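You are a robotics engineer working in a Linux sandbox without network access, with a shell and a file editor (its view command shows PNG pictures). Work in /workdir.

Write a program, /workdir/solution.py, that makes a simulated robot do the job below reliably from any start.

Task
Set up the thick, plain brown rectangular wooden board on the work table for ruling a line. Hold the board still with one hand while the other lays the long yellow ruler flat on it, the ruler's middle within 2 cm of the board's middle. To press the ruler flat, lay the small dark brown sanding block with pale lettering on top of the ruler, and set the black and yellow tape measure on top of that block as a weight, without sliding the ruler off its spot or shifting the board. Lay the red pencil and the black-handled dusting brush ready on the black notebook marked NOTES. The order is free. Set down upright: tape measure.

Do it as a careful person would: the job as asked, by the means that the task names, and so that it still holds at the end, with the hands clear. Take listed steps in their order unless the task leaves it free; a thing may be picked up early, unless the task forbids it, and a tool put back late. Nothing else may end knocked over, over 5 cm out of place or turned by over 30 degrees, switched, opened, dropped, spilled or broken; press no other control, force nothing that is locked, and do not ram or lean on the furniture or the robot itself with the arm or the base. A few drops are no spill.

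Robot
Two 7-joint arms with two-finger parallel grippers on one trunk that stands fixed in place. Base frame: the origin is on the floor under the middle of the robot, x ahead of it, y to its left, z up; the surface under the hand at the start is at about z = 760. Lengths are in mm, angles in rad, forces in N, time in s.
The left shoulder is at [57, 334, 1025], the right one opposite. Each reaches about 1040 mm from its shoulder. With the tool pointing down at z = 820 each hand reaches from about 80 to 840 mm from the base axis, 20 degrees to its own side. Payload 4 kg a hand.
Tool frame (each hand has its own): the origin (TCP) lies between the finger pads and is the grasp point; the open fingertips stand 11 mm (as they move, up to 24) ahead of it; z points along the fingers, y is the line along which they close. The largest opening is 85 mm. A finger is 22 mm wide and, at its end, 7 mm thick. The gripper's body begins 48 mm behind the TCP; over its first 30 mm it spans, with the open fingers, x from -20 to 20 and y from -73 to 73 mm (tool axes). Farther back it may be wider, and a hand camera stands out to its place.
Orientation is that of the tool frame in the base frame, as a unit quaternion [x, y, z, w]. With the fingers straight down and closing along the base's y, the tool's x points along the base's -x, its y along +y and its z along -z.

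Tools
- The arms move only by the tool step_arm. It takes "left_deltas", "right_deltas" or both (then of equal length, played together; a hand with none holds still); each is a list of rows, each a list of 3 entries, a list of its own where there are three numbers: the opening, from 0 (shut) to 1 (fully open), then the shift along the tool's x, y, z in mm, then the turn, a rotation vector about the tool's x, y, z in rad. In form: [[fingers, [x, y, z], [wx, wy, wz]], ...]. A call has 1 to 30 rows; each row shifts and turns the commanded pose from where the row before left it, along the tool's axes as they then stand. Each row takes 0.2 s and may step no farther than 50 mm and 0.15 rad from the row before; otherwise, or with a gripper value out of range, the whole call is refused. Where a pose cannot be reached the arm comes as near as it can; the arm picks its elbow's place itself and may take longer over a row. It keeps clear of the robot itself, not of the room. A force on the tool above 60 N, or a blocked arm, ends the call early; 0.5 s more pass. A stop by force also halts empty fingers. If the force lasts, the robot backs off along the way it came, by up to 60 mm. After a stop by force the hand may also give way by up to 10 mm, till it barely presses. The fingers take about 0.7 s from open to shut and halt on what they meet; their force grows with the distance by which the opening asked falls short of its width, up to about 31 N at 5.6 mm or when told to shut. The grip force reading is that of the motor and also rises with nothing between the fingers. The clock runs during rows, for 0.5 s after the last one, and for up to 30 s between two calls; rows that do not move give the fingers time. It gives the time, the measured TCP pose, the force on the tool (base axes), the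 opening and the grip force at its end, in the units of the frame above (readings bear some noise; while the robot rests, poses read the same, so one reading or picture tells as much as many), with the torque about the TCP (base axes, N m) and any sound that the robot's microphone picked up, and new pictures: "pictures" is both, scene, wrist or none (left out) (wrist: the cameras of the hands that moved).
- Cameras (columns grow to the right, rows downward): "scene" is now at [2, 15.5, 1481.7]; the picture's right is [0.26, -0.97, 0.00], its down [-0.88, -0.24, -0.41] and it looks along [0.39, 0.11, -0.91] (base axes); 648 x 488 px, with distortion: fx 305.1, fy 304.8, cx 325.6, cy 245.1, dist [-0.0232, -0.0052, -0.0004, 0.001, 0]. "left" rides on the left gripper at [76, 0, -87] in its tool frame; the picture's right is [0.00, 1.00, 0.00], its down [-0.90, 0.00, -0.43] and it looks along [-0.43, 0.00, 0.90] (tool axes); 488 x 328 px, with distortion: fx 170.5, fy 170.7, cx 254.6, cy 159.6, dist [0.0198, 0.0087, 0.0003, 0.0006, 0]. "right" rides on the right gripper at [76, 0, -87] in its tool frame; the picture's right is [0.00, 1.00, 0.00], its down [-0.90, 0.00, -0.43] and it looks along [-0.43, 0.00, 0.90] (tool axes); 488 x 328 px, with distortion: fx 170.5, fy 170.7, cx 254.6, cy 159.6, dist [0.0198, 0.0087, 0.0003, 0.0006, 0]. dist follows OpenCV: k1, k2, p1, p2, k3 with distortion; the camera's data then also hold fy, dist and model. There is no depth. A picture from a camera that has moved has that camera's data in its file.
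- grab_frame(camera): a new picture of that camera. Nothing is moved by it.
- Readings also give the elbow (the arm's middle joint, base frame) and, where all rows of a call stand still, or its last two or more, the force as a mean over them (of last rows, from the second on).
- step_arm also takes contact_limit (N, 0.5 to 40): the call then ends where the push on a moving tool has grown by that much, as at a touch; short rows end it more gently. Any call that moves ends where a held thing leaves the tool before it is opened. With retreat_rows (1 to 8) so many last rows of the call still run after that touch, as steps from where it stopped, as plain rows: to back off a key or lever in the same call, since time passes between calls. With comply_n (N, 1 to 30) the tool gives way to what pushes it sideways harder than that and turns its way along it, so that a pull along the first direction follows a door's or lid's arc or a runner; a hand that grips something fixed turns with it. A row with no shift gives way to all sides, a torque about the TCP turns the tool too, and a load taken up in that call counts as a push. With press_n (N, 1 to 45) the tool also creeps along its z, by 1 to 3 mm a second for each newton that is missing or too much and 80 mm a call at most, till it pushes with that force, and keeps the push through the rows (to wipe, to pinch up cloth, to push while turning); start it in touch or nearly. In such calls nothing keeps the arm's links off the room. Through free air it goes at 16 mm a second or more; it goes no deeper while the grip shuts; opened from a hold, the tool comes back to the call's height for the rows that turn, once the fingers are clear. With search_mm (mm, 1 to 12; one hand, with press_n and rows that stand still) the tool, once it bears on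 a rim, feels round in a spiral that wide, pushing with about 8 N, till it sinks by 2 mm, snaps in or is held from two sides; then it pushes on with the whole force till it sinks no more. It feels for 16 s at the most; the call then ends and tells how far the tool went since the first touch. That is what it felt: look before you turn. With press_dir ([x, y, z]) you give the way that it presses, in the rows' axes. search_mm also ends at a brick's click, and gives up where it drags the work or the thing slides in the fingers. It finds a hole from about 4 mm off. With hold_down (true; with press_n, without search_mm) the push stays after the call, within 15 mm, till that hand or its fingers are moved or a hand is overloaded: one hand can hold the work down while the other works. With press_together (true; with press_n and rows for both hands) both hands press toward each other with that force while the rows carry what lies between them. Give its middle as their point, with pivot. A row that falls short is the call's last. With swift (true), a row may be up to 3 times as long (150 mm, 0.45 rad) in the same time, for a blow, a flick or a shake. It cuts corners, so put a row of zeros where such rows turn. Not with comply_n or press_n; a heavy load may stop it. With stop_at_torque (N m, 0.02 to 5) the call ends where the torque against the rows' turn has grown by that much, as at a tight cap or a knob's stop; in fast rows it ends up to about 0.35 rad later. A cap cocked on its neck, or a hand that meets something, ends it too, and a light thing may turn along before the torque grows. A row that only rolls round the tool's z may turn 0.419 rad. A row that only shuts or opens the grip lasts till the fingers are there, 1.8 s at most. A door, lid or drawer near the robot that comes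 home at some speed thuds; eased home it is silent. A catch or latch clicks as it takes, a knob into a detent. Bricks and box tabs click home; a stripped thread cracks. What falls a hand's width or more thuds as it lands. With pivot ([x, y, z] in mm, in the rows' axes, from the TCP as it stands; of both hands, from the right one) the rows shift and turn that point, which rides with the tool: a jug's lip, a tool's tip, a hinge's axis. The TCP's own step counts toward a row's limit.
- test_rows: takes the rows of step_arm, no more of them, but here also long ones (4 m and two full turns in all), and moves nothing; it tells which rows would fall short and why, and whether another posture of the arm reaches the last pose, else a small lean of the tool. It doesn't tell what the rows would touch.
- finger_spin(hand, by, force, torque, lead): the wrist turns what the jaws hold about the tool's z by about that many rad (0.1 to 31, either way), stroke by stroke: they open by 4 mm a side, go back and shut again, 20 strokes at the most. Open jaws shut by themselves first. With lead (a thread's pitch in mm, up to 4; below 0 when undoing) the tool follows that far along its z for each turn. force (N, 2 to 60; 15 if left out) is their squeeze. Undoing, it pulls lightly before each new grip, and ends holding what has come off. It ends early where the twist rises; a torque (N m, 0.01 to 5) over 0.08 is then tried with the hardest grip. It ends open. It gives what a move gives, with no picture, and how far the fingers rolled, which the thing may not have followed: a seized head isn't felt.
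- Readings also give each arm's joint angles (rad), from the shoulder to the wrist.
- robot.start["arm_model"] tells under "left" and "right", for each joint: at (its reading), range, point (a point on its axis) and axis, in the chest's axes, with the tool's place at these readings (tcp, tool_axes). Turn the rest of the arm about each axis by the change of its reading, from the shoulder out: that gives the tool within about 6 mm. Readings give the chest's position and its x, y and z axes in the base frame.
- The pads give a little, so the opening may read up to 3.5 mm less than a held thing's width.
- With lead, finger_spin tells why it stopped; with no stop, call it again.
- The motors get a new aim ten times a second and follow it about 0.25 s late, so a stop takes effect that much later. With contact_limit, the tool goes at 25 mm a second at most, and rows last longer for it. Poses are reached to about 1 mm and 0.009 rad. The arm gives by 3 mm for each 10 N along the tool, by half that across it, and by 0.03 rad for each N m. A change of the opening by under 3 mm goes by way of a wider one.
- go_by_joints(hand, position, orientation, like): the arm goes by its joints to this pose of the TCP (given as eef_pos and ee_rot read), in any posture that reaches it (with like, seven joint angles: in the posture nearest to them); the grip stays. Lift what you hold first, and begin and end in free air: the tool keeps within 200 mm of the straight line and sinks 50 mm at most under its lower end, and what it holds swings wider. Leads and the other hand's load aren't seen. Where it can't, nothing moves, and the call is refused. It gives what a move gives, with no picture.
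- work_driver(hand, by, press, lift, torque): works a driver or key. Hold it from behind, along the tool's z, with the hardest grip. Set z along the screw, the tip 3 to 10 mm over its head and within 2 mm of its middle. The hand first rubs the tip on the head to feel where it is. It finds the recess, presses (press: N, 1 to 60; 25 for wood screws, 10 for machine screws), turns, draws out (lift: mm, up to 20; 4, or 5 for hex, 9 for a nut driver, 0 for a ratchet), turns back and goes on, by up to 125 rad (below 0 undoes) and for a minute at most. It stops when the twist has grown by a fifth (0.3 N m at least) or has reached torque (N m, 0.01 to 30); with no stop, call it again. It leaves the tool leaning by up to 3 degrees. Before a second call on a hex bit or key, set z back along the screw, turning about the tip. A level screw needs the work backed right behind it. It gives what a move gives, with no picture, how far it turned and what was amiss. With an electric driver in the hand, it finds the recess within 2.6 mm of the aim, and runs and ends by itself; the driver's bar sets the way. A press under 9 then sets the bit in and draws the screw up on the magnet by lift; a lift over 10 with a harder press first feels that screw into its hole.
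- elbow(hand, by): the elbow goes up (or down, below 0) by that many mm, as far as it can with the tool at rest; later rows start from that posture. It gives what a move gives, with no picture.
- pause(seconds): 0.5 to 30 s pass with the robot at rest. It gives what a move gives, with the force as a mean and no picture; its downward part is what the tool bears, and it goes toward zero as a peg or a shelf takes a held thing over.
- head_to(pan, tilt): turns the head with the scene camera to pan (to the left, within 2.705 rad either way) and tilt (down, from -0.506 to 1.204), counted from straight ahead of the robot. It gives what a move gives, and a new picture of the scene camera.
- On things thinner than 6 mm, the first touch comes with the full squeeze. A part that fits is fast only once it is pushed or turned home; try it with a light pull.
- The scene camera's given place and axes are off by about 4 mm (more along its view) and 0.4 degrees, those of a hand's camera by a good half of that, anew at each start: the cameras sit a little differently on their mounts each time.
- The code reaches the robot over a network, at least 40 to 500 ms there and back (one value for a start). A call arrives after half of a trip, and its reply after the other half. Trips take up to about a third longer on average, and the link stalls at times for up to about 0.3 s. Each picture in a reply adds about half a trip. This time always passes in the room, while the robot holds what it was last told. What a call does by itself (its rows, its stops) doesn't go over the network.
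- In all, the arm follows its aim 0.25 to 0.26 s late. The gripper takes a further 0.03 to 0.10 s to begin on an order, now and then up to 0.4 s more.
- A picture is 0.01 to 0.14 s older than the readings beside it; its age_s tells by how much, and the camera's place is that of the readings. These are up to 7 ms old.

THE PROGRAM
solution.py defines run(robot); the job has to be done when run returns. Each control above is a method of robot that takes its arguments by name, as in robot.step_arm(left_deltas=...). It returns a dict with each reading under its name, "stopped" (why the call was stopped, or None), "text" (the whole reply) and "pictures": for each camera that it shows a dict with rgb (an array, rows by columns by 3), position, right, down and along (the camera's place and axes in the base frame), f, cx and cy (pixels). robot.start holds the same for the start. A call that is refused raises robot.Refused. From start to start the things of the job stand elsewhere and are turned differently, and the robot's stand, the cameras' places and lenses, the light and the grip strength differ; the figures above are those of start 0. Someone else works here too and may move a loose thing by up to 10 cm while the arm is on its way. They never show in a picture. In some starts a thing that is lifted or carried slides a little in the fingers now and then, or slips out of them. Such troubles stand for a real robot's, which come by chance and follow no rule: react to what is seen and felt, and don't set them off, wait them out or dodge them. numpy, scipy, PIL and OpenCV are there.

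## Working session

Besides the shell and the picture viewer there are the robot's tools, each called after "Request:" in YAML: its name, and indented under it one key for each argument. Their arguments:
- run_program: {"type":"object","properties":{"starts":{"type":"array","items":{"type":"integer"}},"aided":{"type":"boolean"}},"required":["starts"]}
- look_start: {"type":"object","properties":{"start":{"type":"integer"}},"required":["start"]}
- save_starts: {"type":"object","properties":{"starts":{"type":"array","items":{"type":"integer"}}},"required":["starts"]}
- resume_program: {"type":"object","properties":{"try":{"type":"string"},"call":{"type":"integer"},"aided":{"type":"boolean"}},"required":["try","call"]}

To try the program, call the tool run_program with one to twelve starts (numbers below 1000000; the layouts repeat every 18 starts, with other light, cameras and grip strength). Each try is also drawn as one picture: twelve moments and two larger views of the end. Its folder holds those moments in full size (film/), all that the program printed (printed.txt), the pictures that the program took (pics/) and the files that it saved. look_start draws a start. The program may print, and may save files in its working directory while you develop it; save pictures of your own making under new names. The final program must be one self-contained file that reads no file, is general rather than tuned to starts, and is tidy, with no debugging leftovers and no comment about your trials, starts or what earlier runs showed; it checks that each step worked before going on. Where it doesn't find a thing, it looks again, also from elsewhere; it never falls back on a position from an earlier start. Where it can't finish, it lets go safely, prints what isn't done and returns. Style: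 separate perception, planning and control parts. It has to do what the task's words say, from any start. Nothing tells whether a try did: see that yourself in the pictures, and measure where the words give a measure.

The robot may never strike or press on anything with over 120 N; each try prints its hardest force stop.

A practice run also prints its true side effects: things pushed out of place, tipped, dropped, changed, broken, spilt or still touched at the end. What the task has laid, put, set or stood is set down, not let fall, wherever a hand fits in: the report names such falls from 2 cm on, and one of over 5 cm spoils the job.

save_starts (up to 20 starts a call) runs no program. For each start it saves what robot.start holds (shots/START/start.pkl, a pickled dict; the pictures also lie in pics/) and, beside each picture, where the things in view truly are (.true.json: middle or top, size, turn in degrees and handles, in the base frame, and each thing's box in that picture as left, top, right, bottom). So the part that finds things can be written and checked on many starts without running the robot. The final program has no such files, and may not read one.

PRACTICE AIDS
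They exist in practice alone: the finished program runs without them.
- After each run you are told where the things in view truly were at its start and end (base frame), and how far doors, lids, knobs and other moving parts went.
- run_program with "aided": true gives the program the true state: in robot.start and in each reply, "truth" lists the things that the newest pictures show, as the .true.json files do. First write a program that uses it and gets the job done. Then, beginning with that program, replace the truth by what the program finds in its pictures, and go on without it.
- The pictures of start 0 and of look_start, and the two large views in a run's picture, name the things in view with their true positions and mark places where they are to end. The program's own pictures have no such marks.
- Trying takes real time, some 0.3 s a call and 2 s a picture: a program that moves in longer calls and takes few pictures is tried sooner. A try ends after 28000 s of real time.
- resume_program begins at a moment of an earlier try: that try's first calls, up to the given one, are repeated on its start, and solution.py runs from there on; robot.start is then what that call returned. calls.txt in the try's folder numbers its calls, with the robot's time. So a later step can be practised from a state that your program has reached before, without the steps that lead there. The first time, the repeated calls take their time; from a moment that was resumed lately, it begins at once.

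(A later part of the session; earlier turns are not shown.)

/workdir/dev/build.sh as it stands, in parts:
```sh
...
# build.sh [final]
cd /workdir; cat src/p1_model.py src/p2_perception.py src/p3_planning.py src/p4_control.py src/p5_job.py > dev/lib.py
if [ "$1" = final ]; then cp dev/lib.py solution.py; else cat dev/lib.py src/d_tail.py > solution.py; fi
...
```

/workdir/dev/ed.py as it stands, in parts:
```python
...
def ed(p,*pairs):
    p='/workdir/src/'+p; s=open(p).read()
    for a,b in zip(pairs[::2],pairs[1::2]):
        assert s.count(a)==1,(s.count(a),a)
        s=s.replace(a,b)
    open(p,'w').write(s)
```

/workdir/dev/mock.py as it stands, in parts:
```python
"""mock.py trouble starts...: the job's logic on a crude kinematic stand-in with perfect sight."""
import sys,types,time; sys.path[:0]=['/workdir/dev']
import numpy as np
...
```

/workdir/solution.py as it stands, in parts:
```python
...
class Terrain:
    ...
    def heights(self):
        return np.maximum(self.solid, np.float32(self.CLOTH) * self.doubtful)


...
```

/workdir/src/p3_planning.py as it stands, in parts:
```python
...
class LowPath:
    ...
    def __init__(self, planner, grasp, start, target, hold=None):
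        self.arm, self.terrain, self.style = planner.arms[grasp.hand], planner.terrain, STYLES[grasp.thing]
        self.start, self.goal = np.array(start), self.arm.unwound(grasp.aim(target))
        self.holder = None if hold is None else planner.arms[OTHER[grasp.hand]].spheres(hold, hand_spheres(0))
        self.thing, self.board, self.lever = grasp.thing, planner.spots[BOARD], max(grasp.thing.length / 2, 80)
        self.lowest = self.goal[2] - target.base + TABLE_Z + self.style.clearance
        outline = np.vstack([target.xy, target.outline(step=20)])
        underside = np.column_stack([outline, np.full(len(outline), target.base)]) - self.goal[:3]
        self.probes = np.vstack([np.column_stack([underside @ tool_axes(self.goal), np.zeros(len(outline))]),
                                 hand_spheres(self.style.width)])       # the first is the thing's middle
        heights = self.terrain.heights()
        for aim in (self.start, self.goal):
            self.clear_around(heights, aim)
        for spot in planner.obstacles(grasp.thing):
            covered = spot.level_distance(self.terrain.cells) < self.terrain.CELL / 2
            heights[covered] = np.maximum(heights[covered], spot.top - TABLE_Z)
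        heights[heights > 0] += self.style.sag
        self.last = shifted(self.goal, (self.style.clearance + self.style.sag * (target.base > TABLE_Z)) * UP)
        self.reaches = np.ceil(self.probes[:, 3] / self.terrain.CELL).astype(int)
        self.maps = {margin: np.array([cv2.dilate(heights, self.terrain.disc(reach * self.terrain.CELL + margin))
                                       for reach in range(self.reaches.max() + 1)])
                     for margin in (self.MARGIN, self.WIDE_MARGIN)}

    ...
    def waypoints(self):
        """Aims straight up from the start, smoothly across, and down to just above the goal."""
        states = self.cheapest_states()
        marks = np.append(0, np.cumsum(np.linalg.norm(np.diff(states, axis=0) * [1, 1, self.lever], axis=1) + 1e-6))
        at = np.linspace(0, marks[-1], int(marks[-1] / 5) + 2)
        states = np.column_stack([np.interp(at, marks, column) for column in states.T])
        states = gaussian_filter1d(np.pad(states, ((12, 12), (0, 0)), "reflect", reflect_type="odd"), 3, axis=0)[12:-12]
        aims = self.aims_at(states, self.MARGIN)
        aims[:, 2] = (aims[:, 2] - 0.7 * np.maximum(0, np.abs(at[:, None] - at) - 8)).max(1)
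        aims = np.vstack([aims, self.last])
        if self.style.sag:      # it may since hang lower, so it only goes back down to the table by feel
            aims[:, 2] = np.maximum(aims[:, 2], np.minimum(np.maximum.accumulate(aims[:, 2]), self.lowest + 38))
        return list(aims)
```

```bash
cd /workdir; python3 - <<'E'
import sys; sys.path[:0]=['/workdir/dev']
from ed import ed
ed('p3_planning.py','        heights[heights > 0] += self.style.sag\n','        heights += np.minimum(heights, self.style.sag)\n',
'''        if self.style.sag:      # it may since hang lower, so it only goes back down to the table by feel
''','''        if self.style.sag:      # once raised it may hang lower, so it only goes back down to the table by feel
''')
E
dev/build.sh; python3 dev/mock.py 0 0 3 12 2>&1 | tail -4 | cut -c1-200; dev/build.sh final; awk 'length>120' solution.py; cp solution.py final_v26.py; mkdir -p src_v26; cp src/*.py src_v26/; md5sum solution.py; diff final_v25.py final_v26.py
```

```text
Done.
3 OK clock 185 cpu 9 least gap 46
Done.
12 OK clock 174 cpu 8 least gap 38
fcfc995aaba743ae7068c96dfff07da0  solution.py
923c923
<     TAPE: Style(32, 58, 14, 34, (0,), 0.9, clearance=13, sag=14),
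---
>     TAPE: Style(32, 58, 14, 34, (0,), 0.9, clearance=13, sag=25),
1097c1097
<         for *offset, yaw in product(*[np.arange(-480, 481, 40)] * 2, np.arange(8) * np.pi / 4):
---
>         for *offset, yaw in product(*[np.arange(-600, 601, 40)] * 2, np.arange(8) * np.pi / 4):
1099,1100c1099,1101
<             if free[terrain.index(spot.outline(step=20))].all():
<                 barred = 1 - free[terrain.index(np.linspace(near, spot.xy, 12))].mean()
---
>             if free[terrain.index(spot.xy)] and free[terrain.index(spot.outline(step=20))].all():
>                 way = np.linspace(near, spot.xy, 12)
>                 barred = 1 - free[terrain.index(way)].mean() + (self.spots[BOARD].level_distance(way).min() < 20)
1247c1248
<         self.lever = max(grasp.thing.length / 2, 80)
---
>         self.thing, self.board, self.lever = grasp.thing, planner.spots[BOARD], max(grasp.thing.length / 2, 80)
1259c1260
<         heights[heights > 0] += self.style.sag
---
>         heights += np.minimum(heights, self.style.sag)
1280a1282,1287
>     def on_brink(self, middles, headings):
>         """Where the thing, if it slipped, would tip sideways off the board's edge and might stay on its side."""
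>         across = self.thing.width / 2 * direction(headings + np.pi / 2)
>         left, middle, right = (self.board.level_distance(middles + sign * across) for sign in (-1, 0, 1))
>         return (np.minimum(left, right) < 0) & (middle > -8)
> 
1287a1295,1296
>         if self.thing is BLOCK:
>             costs += 30 * self.on_brink(spheres[:, 0, :2], states[:, 2])
1326c1335,1338
<         return [*aims, self.last]
---
>         aims = np.vstack([aims, self.last])
>         if self.style.sag:      # once raised it may hang lower, so it only goes back down to the table by feel
>             aims[:, 2] = np.maximum(aims[:, 2], np.minimum(np.maximum.accumulate(aims[:, 2]), self.lowest + 38))
>         return list(aims)
1488a1501
>         self.dragged = set()        # things that were dragged, and have not been gripped since
1660c1673
<         for transfer in self.planner.plans(thing, wanted):
---
>         for transfer in self.planner.plans(thing, wanted and not self.cramped(thing)):
1703a1717
>         self.dragged.discard(thing)
1790a1805,1808
>     def needs_drag(self, thing):
>         """Whether to drag a thing first. One that stays cramped is by turns gripped as it lies, and dragged."""
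>         return self.cramped(thing) and (thing not in self.dragged or self.misgrips[thing] > 0)
> 
1794a1813
>         self.dragged.add(thing)
1838c1857
<                     return top, self.drag if self.cramped(top) else self.bring
---
>                     return top, self.drag if self.needs_drag(top) else self.bring
```

Request:
run_program:
  starts: [1020,1021,1022,1023,1024,1025,1026,1027,1028,1029]

```text
start 1020: the program ran to its end; ended at 284 s after 119 calls; force stops 0; side effects: none; picture: runs/043_start1020/film.png
truly, at the start (base frame, mm): ruler middle [297.0, 269.0, 761.0], turned -90.0 degrees; mahogany blank middle [416.0, 136.0, 775.0], turned 78.0 degrees; sanding block middle [885.0, -330.0, 766.0], turned -86.0 degrees; tape measure middle [361.0, 355.0, 793.0], turned -68.0 degrees; pencil middle [296.0, -44.0, 764.0], turned -102.0 degrees; notebook middle [466.0, -194.0, 766.0], turned -111.0 degrees; dusting brush middle [747.0, 107.0, 771.0], turned -15.0 degrees; oil spray button middle [760.0, -200.0, 877.0], slid to -0.0 (shut 0.0, open 5.0); microfibre cloth middle [691.0, -144.0, 778.0], its own corners [[621.0, -85.0, 793.0], [637.0, -217.0, 763.0], [778.0, -159.0, 777.0], [742.0, -93.0, 786.0]], 43% lying open; fretboard oil bottle middle [760.0, -200.0, 813.0], turned 175.0 degrees; file case lid middle [721.0, -12.0, 763.0], turned to 180.0 degrees (shut 0.0, open 180.0); parts box lid middle [810.0, -188.0, 783.0], turned -84.0 degrees; small parts box middle [810.0, -188.0, 770.0], turned -84.0 degrees; nut file middle [764.0, -17.0, 766.0], turned -89.0 degrees; file case middle [779.0, -12.0, 766.0], turned -90.0 degrees; nut file middle [779.0, -15.0, 766.0], turned -90.0 degrees
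truly, at the end (base frame, mm): ruler middle [414.0, 134.0, 791.0], turned -102.0 degrees; mahogany blank middle [416.0, 136.0, 775.0], turned 78.0 degrees; sanding block middle [413.0, 139.0, 799.0], turned -12.0 degrees; tape measure middle [413.0, 140.0, 839.0], turned -101.0 degrees; pencil middle [468.0, -164.0, 777.0], turned -22.0 degrees; notebook middle [466.0, -194.0, 766.0], turned -111.0 degrees; dusting brush middle [462.0, -222.0, 784.0], turned -21.0 degrees
truly, parts that move: oil spray button slides from 0 (shut) to 5 (open) mm: -0 at the start, -0 to -0 on the way, -0 at the end; file case lid turns from 0 (shut) to 180 (open) degrees: 180 at the start, 180 to 180 on the way, 180 at the end; sanitiser lid turns from 0 (shut) to 100 (open) degrees: -0 at the start, -0 to -0 on the way, -0 at the end; wrench case lid turns from 0 (shut) to 180 (open) degrees: 180 at the start, 180 to 180 on the way, 180 at the end; winder chuck turns from 0 (shut) to 360 (open) degrees: -0 at the start, -0 to -0 on the way, -0 at the end; sanitiser start button slides from 0 (shut) to 1 (open) mm: -0 at the start, -0 to -0 on the way, -0 at the end; winder trigger slides from 0 (shut) to 4 (open) mm: -0 at the start, -0 to -0 on the way, -0 at the end; fourth tuning peg turns from 0 (shut) to 360 (open) degrees: 0 at the start, 0 to 0 on the way, 0 at the end
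Done.

start 1021: the program ran to its end; ended at 730 s after 399 calls; force stops 0; side effects: none; picture: runs/043_start1021/film.png
truly, at the start (base frame, mm): ruler middle [438.0, 380.0, 761.0], turned -90.0 degrees; mahogany blank middle [414.0, 67.0, 775.0], turned 153.0 degrees; sanding block middle [885.0, -330.0, 766.0], turned -86.0 degrees; tape measure middle [310.0, 242.0, 793.0], turned -59.0 degrees; pencil middle [350.0, -141.0, 764.0], turned 90.0 degrees; notebook middle [473.0, -196.0, 766.0], turned -180.0 degrees; dusting brush middle [747.0, 107.0, 771.0], turned -15.0 degrees; oil spray button middle [761.0, -200.0, 877.0], slid to -0.0 (shut 0.0, open 5.0); microfibre cloth middle [691.0, -144.0, 778.0], its own corners [[621.0, -85.0, 793.0], [637.0, -217.0, 763.0], [779.0, -158.0, 777.0], [742.0, -93.0, 786.0]], 43% lying open; fretboard oil bottle middle [761.0, -200.0, 813.0], turned 175.0 degrees; parts box lid middle [810.0, -188.0, 783.0], turned -84.0 degrees; small parts box middle [810.0, -188.0, 770.0], turned -84.0 degrees; wax block middle [838.0, -215.0, 770.0], turned -90.0 degrees; file case lid middle [721.0, -12.0, 763.0], turned to 180.0 degrees (shut 0.0, open 180.0); radius gauge middle [852.0, -138.0, 765.0], turned 5.0 degrees; guitar pick middle [870.0, -181.0, 763.0], turned -30.0 degrees
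truly, at the end (base frame, mm): ruler middle [414.0, 65.0, 791.0], turned -27.0 degrees; mahogany blank middle [414.0, 67.0, 775.0], turned 153.0 degrees; sanding block middle [414.0, 65.0, 799.0], turned -117.0 degrees; tape measure middle [413.0, 64.0, 839.0], turned -27.0 degrees; pencil middle [443.0, -203.0, 777.0], turned 90.0 degrees; notebook middle [473.0, -196.0, 766.0], turned -180.0 degrees; dusting brush middle [498.0, -203.0, 784.0], turned -90.0 degrees
truly, parts that move: oil spray button slides from 0 (shut) to 5 (open) mm: -0 at the start, -0 to -0 on the way, -0 at the end; file case lid turns from 0 (shut) to 180 (open) degrees: 180 at the start, 180 to 180 on the way, 180 at the end; wrench case lid turns from 0 (shut) to 180 (open) degrees: 180 at the start, 180 to 180 on the way, 180 at the end; sanitiser lid turns from 0 (shut) to 100 (open) degrees: -0 at the start, -0 to -0 on the way, -0 at the end; sanitiser start button slides from 0 (shut) to 1 (open) mm: -0 at the start, -0 to -0 on the way, -0 at the end; winder chuck turns from 0 (shut) to 360 (open) degrees: -0 at the start, -0 to -0 on the way, -0 at the end; winder trigger slides from 0 (shut) to 4 (open) mm: -0 at the start, -0 to -0 on the way, -0 at the end; sixth tuning peg turns from 0 (shut) to 360 (open) degrees: 0 at the start, 0 to 0 on the way, 0 at the end
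Setback: the sanding block has moved.
Setback: the ruler slipped out of the fingers.
Setback: the sanding block has moved.
Done.

start 1022: the program ran to its end; ended at 469 s after 226 calls; force stops 0; side effects: none; picture: runs/043_start1022/film.png
truly, at the start (base frame, mm): ruler middle [430.0, 577.0, 761.0], turned -90.0 degrees; mahogany blank middle [380.0, 80.0, 775.0], turned -90.0 degrees; sanding block middle [835.0, -330.0, 766.0], turned -86.0 degrees; tape measure middle [416.0, 261.0, 793.0], turned -180.0 degrees; pencil middle [267.0, 153.0, 764.0], turned -99.0 degrees; notebook middle [365.0, -170.0, 766.0], turned 39.0 degrees; dusting brush middle [697.0, 107.0, 771.0], turned -15.0 degrees; oil spray button middle [710.0, -200.0, 877.0], slid to -0.0 (shut 0.0, open 5.0); microfibre cloth middle [641.0, -144.0, 778.0], its own corners [[571.0, -85.0, 793.0], [587.0, -217.0, 763.0], [728.0, -159.0, 777.0], [692.0, -93.0, 786.0]], 43% lying open; fretboard oil bottle middle [710.0, -200.0, 813.0], turned 175.0 degrees; long hex key middle [685.0, 283.0, 766.0], turned -67.0 degrees; wrench case lid middle [670.0, 307.0, 765.0], turned to 180.0 degrees (shut 0.0, open 180.0); guitar pick middle [669.0, 313.0, 764.0], turned -85.0 degrees; file case lid middle [671.0, -12.0, 763.0], turned to 180.0 degrees (shut 0.0, open 180.0); long hex bit middle [725.0, 280.0, 783.0], turned -90.0 degrees; parts box lid middle [760.0, -188.0, 783.0], turned -84.0 degrees
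truly, at the end (base frame, mm): ruler middle [380.0, 78.0, 791.0], turned -91.0 degrees; mahogany blank middle [380.0, 80.0, 775.0], turned -90.0 degrees; sanding block middle [381.0, 78.0, 799.0], turned -1.0 degrees; tape measure middle [377.0, 81.0, 839.0], turned 90.0 degrees; pencil middle [385.0, -146.0, 777.0], turned -51.0 degrees; notebook middle [365.0, -170.0, 766.0], turned 39.0 degrees; dusting brush middle [351.0, -188.0, 784.0], turned -51.0 degrees
truly, parts that move: oil spray button slides from 0 (shut) to 5 (open) mm: -0 at the start, -0 to -0 on the way, -0 at the end; wrench case lid turns from 0 (shut) to 180 (open) degrees: 180 at the start, 180 to 180 on the way, 180 at the end; file case lid turns from 0 (shut) to 180 (open) degrees: 180 at the start, 180 to 180 on the way, 180 at the end; sanitiser lid turns from 0 (shut) to 100 (open) degrees: -0 at the start, -0 to -0 on the way, -0 at the end; winder chuck turns from 0 (shut) to 360 (open) degrees: -0 at the start, -0 to -0 on the way, -0 at the end; sanitiser start button slides from 0 (shut) to 1 (open) mm: -0 at the start, -0 to -0 on the way, -0 at the end; winder trigger slides from 0 (shut) to 4 (open) mm: -0 at the start, -0 to -0 on the way, -0 at the end; sixth tuning peg turns from 0 (shut) to 360 (open) degrees: 0 at the start, 0 to 0 on the way, 0 at the end
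Setback: the ruler has moved.
Setback: the ruler slipped out of the fingers.
Setback: the fingers did not close on the ruler.
Setback: the ruler slipped out of the fingers.
Done.

start 1023: the program ran to its end; ended at 242 s after 110 calls; force stops 0; side effects: none; picture: runs/043_start1023/film.png
truly, at the start (base frame, mm): ruler middle [316.0, 375.0, 761.0], turned -90.0 degrees; mahogany blank middle [377.0, 90.0, 775.0], turned 149.0 degrees; sanding block middle [885.0, -330.0, 766.0], turned -86.0 degrees; tape measure middle [428.0, 314.0, 793.0], turned -171.0 degrees; pencil middle [420.0, -60.0, 764.0], turned 0.0 degrees; notebook middle [451.0, -203.0, 766.0], turned -105.0 degrees; dusting brush middle [747.0, 107.0, 771.0], turned -15.0 degrees; oil spray button middle [760.0, -200.0, 877.0], slid to -0.0 (shut 0.0, open 5.0); long hex key middle [735.0, 283.0, 766.0], turned -67.0 degrees; wrench case lid middle [720.0, 307.0, 765.0], turned to 180.0 degrees (shut 0.0, open 180.0); guitar pick middle [719.0, 313.0, 764.0], turned -85.0 degrees; microfibre cloth middle [691.0, -144.0, 778.0], its own corners [[621.0, -85.0, 793.0], [637.0, -217.0, 763.0], [778.0, -159.0, 777.0], [742.0, -93.0, 786.0]], 43% lying open; file case lid middle [721.0, -12.0, 763.0], turned to 180.0 degrees (shut 0.0, open 180.0); long hex bit middle [775.0, 280.0, 783.0], turned -90.0 degrees; long hex bit middle [783.0, 280.0, 783.0], turned -90.0 degrees; long hex bit middle [791.0, 280.0, 783.0], turned -90.0 degrees
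truly, at the end (base frame, mm): ruler middle [380.0, 92.0, 791.0], turned -31.0 degrees; mahogany blank middle [377.0, 90.0, 775.0], turned 149.0 degrees; sanding block middle [384.0, 91.0, 799.0], turned -121.0 degrees; tape measure middle [386.0, 92.0, 839.0], turned 150.0 degrees; pencil middle [440.0, -230.0, 777.0], turned -15.0 degrees; notebook middle [451.0, -203.0, 766.0], turned -105.0 degrees; dusting brush middle [462.0, -180.0, 784.0], turned -14.0 degrees
truly, parts that move: oil spray button slides from 0 (shut) to 5 (open) mm: -0 at the start, -0 to -0 on the way, -0 at the end; wrench case lid turns from 0 (shut) to 180 (open) degrees: 180 at the start, 180 to 180 on the way, 180 at the end; file case lid turns from 0 (shut) to 180 (open) degrees: 180 at the start, 180 to 180 on the way, 180 at the end; sanitiser lid turns from 0 (shut) to 100 (open) degrees: -0 at the start, -0 to -0 on the way, -0 at the end; winder chuck turns from 0 (shut) to 360 (open) degrees: -0 at the start, -0 to -0 on the way, -0 at the end; sanitiser start button slides from 0 (shut) to 1 (open) mm: -0 at the start, -0 to -0 on the way, -0 at the end; sixth tuning peg turns from 0 (shut) to 360 (open) degrees: 0 at the start, 0 to 0 on the way, 0 at the end; fifth tuning peg turns from 0 (shut) to 360 (open) degrees: 0 at the start, 0 to 0 on the way, 0 at the end
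Done.

start 1024: the program ran to its end; ended at 266 s after 120 calls; force stops 0; side effects: none; picture: runs/043_start1024/film.png
truly, at the start (base frame, mm): ruler middle [278.0, 337.0, 761.0], turned -90.0 degrees; mahogany blank middle [380.0, 130.0, 775.0], turned -90.0 degrees; sanding block middle [835.0, -280.0, 766.0], turned -86.0 degrees; tape measure middle [373.0, 286.0, 793.0], turned -83.0 degrees; pencil middle [360.0, -3.0, 764.0], turned -177.0 degrees; notebook middle [442.0, -152.0, 766.0], turned 82.0 degrees; dusting brush middle [697.0, 157.0, 771.0], turned -15.0 degrees; oil spray button middle [710.0, -150.0, 877.0], slid to -0.0 (shut 0.0, open 5.0); microfibre cloth middle [641.0, -94.0, 778.0], its own corners [[571.0, -35.0, 793.0], [587.0, -167.0, 763.0], [728.0, -109.0, 777.0], [692.0, -43.0, 786.0]], 43% lying open; fretboard oil bottle middle [710.0, -150.0, 813.0], turned 175.0 degrees; parts box lid middle [760.0, -138.0, 783.0], turned -84.0 degrees; file case lid middle [671.0, 38.0, 763.0], turned to 180.0 degrees (shut 0.0, open 180.0); small parts box middle [760.0, -138.0, 770.0], turned -84.0 degrees; long hex key middle [685.0, 333.0, 766.0], turned -67.0 degrees; wrench case lid middle [670.0, 357.0, 765.0], turned to 180.0 degrees (shut 0.0, open 180.0); guitar pick middle [669.0, 363.0, 764.0], turned -85.0 degrees
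truly, at the end (base frame, mm): ruler middle [376.0, 130.0, 791.0], turned -89.0 degrees; mahogany blank middle [380.0, 130.0, 775.0], turned -90.0 degrees; sanding block middle [372.0, 131.0, 799.0], turned 1.0 degrees; tape measure middle [379.0, 131.0, 839.0], turned -89.0 degrees; pencil middle [448.0, -179.0, 777.0], turned 173.0 degrees; notebook middle [442.0, -152.0, 766.0], turned 82.0 degrees; dusting brush middle [452.0, -120.0, 784.0], turned -8.0 degrees
truly, parts that move: oil spray button slides from 0 (shut) to 5 (open) mm: -0 at the start, -0 to -0 on the way, -0 at the end; file case lid turns from 0 (shut) to 180 (open) degrees: 180 at the start, 180 to 180 on the way, 180 at the end; wrench case lid turns from 0 (shut) to 180 (open) degrees: 180 at the start, 180 to 180 on the way, 180 at the end; sanitiser lid turns from 0 (shut) to 100 (open) degrees: -0 at the start, -0 to -0 on the way, -0 at the end; sanitiser start button slides from 0 (shut) to 1 (open) mm: -0 at the start, -0 to -0 on the way, -0 at the end; winder chuck turns from 0 (shut) to 360 (open) degrees: -0 at the start, -0 to -0 on the way, -0 at the end; winder trigger slides from 0 (shut) to 4 (open) mm: -0 at the start, -0 to -0 on the way, -0 at the end; sixth tuning peg turns from 0 (shut) to 360 (open) degrees: 0 at the start, 0 to 0 on the way, 0 at the end
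Done.

start 1025: the program ran to its end; ended at 568 s after 239 calls; force stops 0; side effects: none; picture: runs/043_start1025/film.png
truly, at the start (base frame, mm): ruler middle [259.0, 567.0, 761.0], turned -90.0 degrees; mahogany blank middle [258.0, 194.0, 775.0], turned 77.0 degrees; sanding block middle [785.0, -330.0, 766.0], turned -86.0 degrees; tape measure middle [347.0, 408.0, 793.0], turned -54.0 degrees; pencil middle [245.0, 39.0, 764.0], turned -170.0 degrees; notebook middle [274.0, -187.0, 766.0], turned -80.0 degrees; dusting brush middle [647.0, 107.0, 771.0], turned -15.0 degrees; oil spray button middle [660.0, -200.0, 877.0], slid to -0.0 (shut 0.0, open 5.0); microfibre cloth middle [591.0, -144.0, 778.0], its own corners [[521.0, -85.0, 793.0], [537.0, -217.0, 763.0], [678.0, -159.0, 777.0], [642.0, -93.0, 786.0]], 43% lying open; fretboard oil bottle middle [660.0, -200.0, 813.0], turned 175.0 degrees; parts box lid middle [710.0, -188.0, 783.0], turned -84.0 degrees; file case lid middle [621.0, -12.0, 763.0], turned to 180.0 degrees (shut 0.0, open 180.0); small parts box middle [710.0, -188.0, 770.0], turned -84.0 degrees; nut file middle [664.0, -17.0, 766.0], turned -89.0 degrees; file case middle [679.0, -12.0, 766.0], turned -90.0 degrees; nut file middle [679.0, -15.0, 766.0], turned -90.0 degrees
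truly, at the end (base frame, mm): ruler middle [258.0, 195.0, 791.0], turned -103.0 degrees; mahogany blank middle [258.0, 194.0, 775.0], turned 77.0 degrees; sanding block middle [259.0, 200.0, 799.0], turned -13.0 degrees; tape measure middle [260.0, 195.0, 839.0], turned 77.0 degrees; pencil middle [283.0, -159.0, 777.0], turned -168.0 degrees; notebook middle [274.0, -187.0, 766.0], turned -80.0 degrees; dusting brush middle [281.0, -219.0, 784.0], turned 11.0 degrees
truly, parts that move: oil spray button slides from 0 (shut) to 5 (open) mm: -0 at the start, -0 to -0 on the way, -0 at the end; file case lid turns from 0 (shut) to 180 (open) degrees: 180 at the start, 180 to 180 on the way, 180 at the end; sanitiser lid turns from 0 (shut) to 100 (open) degrees: -0 at the start, -0 to -0 on the way, -0 at the end; winder chuck turns from 0 (shut) to 360 (open) degrees: -0 at the start, -0 to -0 on the way, -0 at the end; sanitiser start button slides from 0 (shut) to 1 (open) mm: -0 at the start, -0 to -0 on the way, -0 at the end; wrench case lid turns from 0 (shut) to 180 (open) degrees: 180 at the start, 180 to 180 on the way, 180 at the end; winder trigger slides from 0 (shut) to 4 (open) mm: -0 at the start, -0 to -0 on the way, -0 at the end; capo lever turns from 0 (shut) to 30 (open) degrees: -0 at the start, -0 to -0 on the way, -0 at the end
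Setback: the ruler slipped out of the fingers.
Setback: the ruler slipped out of the fingers.
Done.

start 1026: the program ran to its end; ended at 308 s after 140 calls; force stops 0; side effects: none; picture: runs/043_start1026/film.png
truly, at the start (base frame, mm): ruler middle [226.0, 494.0, 761.0], turned -90.0 degrees; mahogany blank middle [309.0, 138.0, 775.0], turned -85.0 degrees; sanding block middle [785.0, -280.0, 766.0], turned -86.0 degrees; tape measure middle [368.0, 338.0, 793.0], turned -111.0 degrees; pencil middle [403.0, -4.0, 764.0], turned -169.0 degrees; notebook middle [362.0, -157.0, 766.0], turned 61.0 degrees; dusting brush middle [647.0, 157.0, 771.0], turned -15.0 degrees; long hex key middle [635.0, 333.0, 766.0], turned -67.0 degrees; wrench case lid middle [620.0, 357.0, 765.0], turned to 180.0 degrees (shut 0.0, open 180.0); long hex bit middle [675.0, 330.0, 783.0], turned -90.0 degrees; guitar pick middle [619.0, 363.0, 764.0], turned -85.0 degrees; long hex bit middle [683.0, 330.0, 783.0], turned -90.0 degrees; long hex bit middle [691.0, 330.0, 783.0], turned -90.0 degrees; oil spray button middle [660.0, -150.0, 877.0], slid to -0.0 (shut 0.0, open 5.0); short hex bit middle [694.0, 386.0, 784.0], turned -90.0 degrees; truss rod wrench middle [711.0, 359.0, 784.0], turned -90.0 degrees
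truly, at the end (base frame, mm): ruler middle [310.0, 138.0, 791.0], turned -86.0 degrees; mahogany blank middle [309.0, 138.0, 775.0], turned -85.0 degrees; sanding block middle [312.0, 142.0, 799.0], turned 4.0 degrees; tape measure middle [311.0, 140.0, 839.0], turned -85.0 degrees; pencil middle [374.0, -130.0, 777.0], turned 152.0 degrees; notebook middle [362.0, -157.0, 766.0], turned 61.0 degrees; dusting brush middle [359.0, -182.0, 784.0], turned -29.0 degrees; winder chuck middle [604.0, 546.0, 785.0], turned to -0.0 degrees (shut 0.0, open 360.0); grey table runner middle [587.0, 520.0, 761.0], turned -93.0 degrees
truly, parts that move: wrench case lid turns from 0 (shut) to 180 (open) degrees: 180 at the start, 180 to 180 on the way, 180 at the end; oil spray button slides from 0 (shut) to 5 (open) mm: -0 at the start, -0 to -0 on the way, -0 at the end; sanitiser lid turns from 0 (shut) to 100 (open) degrees: -0 at the start, -0 to -0 on the way, -0 at the end; winder chuck turns from 0 (shut) to 360 (open) degrees: -0 at the start, -0 to -0 on the way, -0 at the end; sanitiser start button slides from 0 (shut) to 1 (open) mm: -0 at the start, -0 to -0 on the way, -0 at the end; file case lid turns from 0 (shut) to 180 (open) degrees: 180 at the start, 180 to 180 on the way, 180 at the end; sixth tuning peg turns from 0 (shut) to 360 (open) degrees: 0 at the start, 0 to 0 on the way, 0 at the end; fifth tuning peg turns from 0 (shut) to 360 (open) degrees: 0 at the start, 0 to 0 on the way, 0 at the end
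Setback: the ruler has moved.
Done.

start 1027: the program ran to its end; ended at 230 s after 105 calls; force stops 0; side effects: none; picture: runs/043_start1027/film.png
truly, at the start (base frame, mm): ruler middle [418.0, 381.0, 761.0], turned -90.0 degrees; mahogany blank middle [469.0, 110.0, 775.0], turned 96.0 degrees; sanding block middle [885.0, -430.0, 766.0], turned -86.0 degrees; tape measure middle [338.0, 209.0, 793.0], turned -166.0 degrees; pencil middle [384.0, -145.0, 764.0], turned 2.0 degrees; notebook middle [434.0, -281.0, 766.0], turned -107.0 degrees; dusting brush middle [747.0, 7.0, 771.0], turned -15.0 degrees; oil spray button middle [761.0, -300.0, 877.0], slid to -0.0 (shut 0.0, open 5.0); microfibre cloth middle [691.0, -244.0, 778.0], its own corners [[621.0, -185.0, 793.0], [637.0, -317.0, 763.0], [779.0, -258.0, 777.0], [742.0, -193.0, 786.0]], 43% lying open; wrench case lid middle [720.0, 207.0, 765.0], turned to 180.0 degrees (shut 0.0, open 180.0); guitar pick middle [719.0, 214.0, 764.0], turned -85.0 degrees; long hex key middle [735.0, 183.0, 766.0], turned -67.0 degrees; fretboard oil bottle middle [761.0, -300.0, 813.0], turned 175.0 degrees; sanitiser lid middle [703.0, 324.0, 781.0], turned to -0.0 degrees (shut 0.0, open 100.0); sanitiser box middle [707.0, 324.0, 765.0], turned -90.0 degrees; sanitiser start button middle [732.0, 326.0, 787.0], slid to -0.0 (shut 0.0, open 1.0)
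truly, at the end (base frame, mm): ruler middle [470.0, 112.0, 791.0], turned -85.0 degrees; mahogany blank middle [469.0, 110.0, 775.0], turned 96.0 degrees; sanding block middle [471.0, 115.0, 799.0], turned 5.0 degrees; tape measure middle [471.0, 113.0, 839.0], turned -85.0 degrees; pencil middle [421.0, -307.0, 777.0], turned -17.0 degrees; notebook middle [434.0, -281.0, 766.0], turned -107.0 degrees; dusting brush middle [444.0, -258.0, 784.0], turned -17.0 degrees
truly, parts that move: oil spray button slides from 0 (shut) to 5 (open) mm: -0 at the start, -0 to -0 on the way, -0 at the end; wrench case lid turns from 0 (shut) to 180 (open) degrees: 180 at the start, 180 to 180 on the way, 180 at the end; sanitiser lid turns from 0 (shut) to 100 (open) degrees: -0 at the start, -0 to -0 on the way, -0 at the end; sanitiser start button slides from 0 (shut) to 1 (open) mm: -0 at the start, -0 to -0 on the way, -0 at the end; file case lid turns from 0 (shut) to 180 (open) degrees: 180 at the start, 180 to 180 on the way, 180 at the end; winder chuck turns from 0 (shut) to 360 (open) degrees: -0 at the start, -0 to -0 on the way, -0 at the end; sixth tuning peg turns from 0 (shut) to 360 (open) degrees: 0 at the start, 0 to 0 on the way, 0 at the end; fourth tuning peg turns from 0 (shut) to 360 (open) degrees: 0 at the start, 0 to 0 on the way, 0 at the end
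Done.

start 1028: the program ran to its end; ended at 290 s after 122 calls; force stops 0; side effects: none; picture: runs/043_start1028/film.png
truly, at the start (base frame, mm): ruler middle [306.0, 521.0, 761.0], turned -90.0 degrees; mahogany blank middle [330.0, 80.0, 775.0], turned -90.0 degrees; sanding block middle [785.0, -330.0, 766.0], turned -86.0 degrees; tape measure middle [340.0, 241.0, 793.0], turned -81.0 degrees; pencil middle [201.0, 149.0, 764.0], turned 92.0 degrees; notebook middle [344.0, -209.0, 766.0], turned -55.0 degrees; dusting brush middle [647.0, 107.0, 771.0], turned -15.0 degrees; oil spray button middle [660.0, -200.0, 877.0], slid to -0.0 (shut 0.0, open 5.0); wrench case lid middle [620.0, 307.0, 765.0], turned to 180.0 degrees (shut 0.0, open 180.0); guitar pick middle [619.0, 313.0, 764.0], turned -85.0 degrees; long hex key middle [635.0, 283.0, 766.0], turned -67.0 degrees; sanitiser lid middle [604.0, 424.0, 781.0], turned to -0.0 degrees (shut 0.0, open 100.0); long hex bit middle [675.0, 280.0, 783.0], turned -90.0 degrees; microfibre cloth middle [591.0, -144.0, 778.0], its own corners [[521.0, -85.0, 793.0], [537.0, -217.0, 763.0], [678.0, -159.0, 777.0], [642.0, -93.0, 786.0]], 43% lying open; long hex bit middle [683.0, 280.0, 783.0], turned -90.0 degrees; fretboard oil bottle middle [660.0, -200.0, 813.0], turned 175.0 degrees
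truly, at the end (base frame, mm): ruler middle [329.0, 83.0, 791.0], turned -90.0 degrees; mahogany blank middle [330.0, 80.0, 775.0], turned -90.0 degrees; sanding block middle [328.0, 83.0, 799.0], turned 0.0 degrees; tape measure middle [327.0, 87.0, 839.0], turned 89.0 degrees; pencil middle [320.0, -192.0, 777.0], turned 35.0 degrees; notebook middle [344.0, -209.0, 766.0], turned -55.0 degrees; dusting brush middle [369.0, -228.0, 784.0], turned 34.0 degrees; bench tuner middle [510.0, 925.0, 777.0], turned -82.0 degrees
truly, parts that move: oil spray button slides from 0 (shut) to 5 (open) mm: -0 at the start, -0 to -0 on the way, -0 at the end; wrench case lid turns from 0 (shut) to 180 (open) degrees: 180 at the start, 180 to 180 on the way, 180 at the end; sanitiser lid turns from 0 (shut) to 100 (open) degrees: -0 at the start, -0 to -0 on the way, -0 at the end; winder chuck turns from 0 (shut) to 360 (open) degrees: -0 at the start, -0 to -0 on the way, -0 at the end; file case lid turns from 0 (shut) to 180 (open) degrees: 180 at the start, 180 to 180 on the way, 180 at the end; winder trigger slides from 0 (shut) to 4 (open) mm: -0 at the start, -0 to -0 on the way, -0 at the end; sixth tuning peg turns from 0 (shut) to 360 (open) degrees: 0 at the start, 0 to 0 on the way, 0 at the end; fifth tuning peg turns from 0 (shut) to 360 (open) degrees: 0 at the start, 0 to 0 on the way, 0 at the end
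Done.

start 1029: the program ran to its end; ended at 244 s after 106 calls; force stops 0; side effects: none; picture: runs/043_start1029/film.png
truly, at the start (base frame, mm): ruler middle [276.0, 382.0, 761.0], turned -90.0 degrees; mahogany blank middle [283.0, 84.0, 775.0], turned 1.0 degrees; sanding block middle [785.0, -330.0, 766.0], turned -86.0 degrees; tape measure middle [212.0, 235.0, 793.0], turned 170.0 degrees; pencil middle [275.0, -40.0, 764.0], turned 174.0 degrees; notebook middle [330.0, -205.0, 766.0], turned -77.0 degrees; dusting brush middle [647.0, 107.0, 771.0], turned -15.0 degrees; oil spray button middle [660.0, -200.0, 877.0], slid to -0.0 (shut 0.0, open 5.0); fretboard oil bottle middle [660.0, -200.0, 813.0], turned 175.0 degrees; microfibre cloth middle [591.0, -144.0, 778.0], its own corners [[521.0, -85.0, 793.0], [537.0, -217.0, 763.0], [678.0, -159.0, 777.0], [642.0, -93.0, 786.0]], 43% lying open; parts box lid middle [710.0, -188.0, 783.0], turned -84.0 degrees; file case lid middle [621.0, -12.0, 763.0], turned to 180.0 degrees (shut 0.0, open 180.0); small parts box middle [710.0, -188.0, 770.0], turned -84.0 degrees; long hex key middle [635.0, 283.0, 766.0], turned -67.0 degrees; wrench case lid middle [620.0, 307.0, 765.0], turned to 180.0 degrees (shut 0.0, open 180.0); nut file middle [664.0, -17.0, 766.0], turned -89.0 degrees
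truly, at the end (base frame, mm): ruler middle [285.0, 84.0, 791.0], turned -178.0 degrees; mahogany blank middle [283.0, 84.0, 775.0], turned 1.0 degrees; sanding block middle [292.0, 84.0, 799.0], turned -88.0 degrees; tape measure middle [293.0, 84.0, 839.0], turned -178.0 degrees; pencil middle [350.0, -237.0, 777.0], turned -167.0 degrees; notebook middle [330.0, -205.0, 766.0], turned -77.0 degrees; dusting brush middle [327.0, -182.0, 784.0], turned 13.0 degrees; bench tuner middle [510.0, 925.0, 777.0], turned -82.0 degrees
truly, parts that move: oil spray button slides from 0 (shut) to 5 (open) mm: -0 at the start, -0 to -0 on the way, -0 at the end; file case lid turns from 0 (shut) to 180 (open) degrees: 180 at the start, 180 to 180 on the way, 180 at the end; wrench case lid turns from 0 (shut) to 180 (open) degrees: 180 at the start, 180 to 180 on the way, 180 at the end; sanitiser lid turns from 0 (shut) to 100 (open) degrees: -0 at the start, -0 to -0 on the way, -0 at the end; winder chuck turns from 0 (shut) to 360 (open) degrees: -0 at the start, -0 to -0 on the way, -0 at the end; sanitiser start button slides from 0 (shut) to 1 (open) mm: -0 at the start, -0 to -0 on the way, -0 at the end; sixth tuning peg turns from 0 (shut) to 360 (open) degrees: 0 at the start, 0 to 0 on the way, 0 at the end; fourth tuning peg turns from 0 (shut) to 360 (open) degrees: 0 at the start, 0 to 0 on the way, 0 at the end
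Done.
```

```bash
cd /workdir && md5sum solution.py final_v26.py && wc solution.py && ls runs | tail -15 && cat runs/043_start1021/printed.txt
```

```text
fcfc995aaba743ae7068c96dfff07da0  solution.py
fcfc995aaba743ae7068c96dfff07da0  final_v26.py
 1890 11163 96743 solution.py
040_start310
040_start311
040_start312
041_start312
042_start311
043_start1020
043_start1021
043_start1022
043_start1023
043_start1024
043_start1025
043_start1026
043_start1027
043_start1028
043_start1029
Setback: the sanding block has moved.
Setback: the ruler slipped out of the fingers.
Setback: the sanding block has moved.
Done.
```

```bash
cd /workdir && ls runs/043_start1021 && cat runs/043_start1021/calls.txt | cut -c1-140 | awk 'NR%4==1' | head -110
```

```text
calls.txt
film
film.png
pics
printed.txt
solution.py
1 3.8 s step_arm
5 15.9 s head_to
9 32.7 s grab_frame
13 40.6 s step_arm
17 45.5 s grab_frame
21 54.2 s step_arm
25 61.1 s step_arm
29 67.6 s step_arm
33 79.4 s step_arm
37 85.8 s step_arm
41 99.5 s step_arm
45 105.1 s grab_frame
49 115.4 s step_arm
53 122.5 s grab_frame
57 129.3 s step_arm
61 142.0 s step_arm
65 148.9 s step_arm
69 157.3 s step_arm
73 164.8 s step_arm
77 171.3 s step_arm
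81 181.0 s grab_frame
85 188.7 s step_arm
89 196.3 s test_rows
93 203.3 s grab_frame
97 214.1 s grab_frame
101 222.5 s step_arm
105 229.2 s step_arm
109 237.2 s step_arm
113 244.3 s step_arm
117 251.7 s test_rows
121 255.3 s grab_frame
125 263.7 s step_arm
129 273.8 s step_arm
133 283.6 s step_arm
137 289.3 s grab_frame
141 298.4 s step_arm
145 303.6 s grab_frame
149 311.8 s step_arm
153 316.0 s step_arm
157 324.1 s step_arm
161 335.2 s step_arm
165 340.4 s step_arm
169 343.4 s step_arm
173 345.3 s grab_frame
177 352.2 s step_arm
181 358.2 s grab_frame
185 366.0 s step_arm
189 372.4 s step_arm
193 377.1 s step_arm
197 386.7 s step_arm
201 394.0 s step_arm
205 402.8 s test_rows
209 408.9 s step_arm
213 421.2 s step_arm
217 426.6 s step_arm
221 432.0 s step_arm
225 438.0 s step_arm
229 446.5 s step_arm
233 449.8 s test_rows
237 455.2 s grab_frame
241 462.7 s step_arm
245 472.0 s step_arm
249 475.9 s grab_frame
253 481.8 s step_arm
257 490.6 s step_arm
261 497.9 s step_arm
265 504.8 s test_rows
269 508.7 s grab_frame
273 520.6 s step_arm
277 527.1 s step_arm
281 533.8 s grab_frame
285 541.3 s step_arm
289 549.2 s step_arm
293 556.6 s step_arm
297 563.0 s test_rows
301 572.5 s step_arm
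305 581.5 s grab_frame
309 585.0 s grab_frame
313 592.0 s step_arm
317 598.9 s step_arm
321 606.9 s step_arm
325 615.9 s step_arm
329 621.4 s step_arm
333 630.1 s step_arm
337 636.5 s step_arm
341 640.4 s test_rows
345 645.1 s grab_frame
349 655.0 s grab_frame
353 665.2 s step_arm
357 669.4 s step_arm
361 673.0 s grab_frame
365 675.5 s test_rows
369 678.3 s grab_frame
373 685.8 s step_arm
377 691.1 s step_arm
381 694.8 s grab_frame
385 702.2 s step_arm
389 711.6 s step_arm
393 718.7 s step_arm
397 728.7 s step_arm
```

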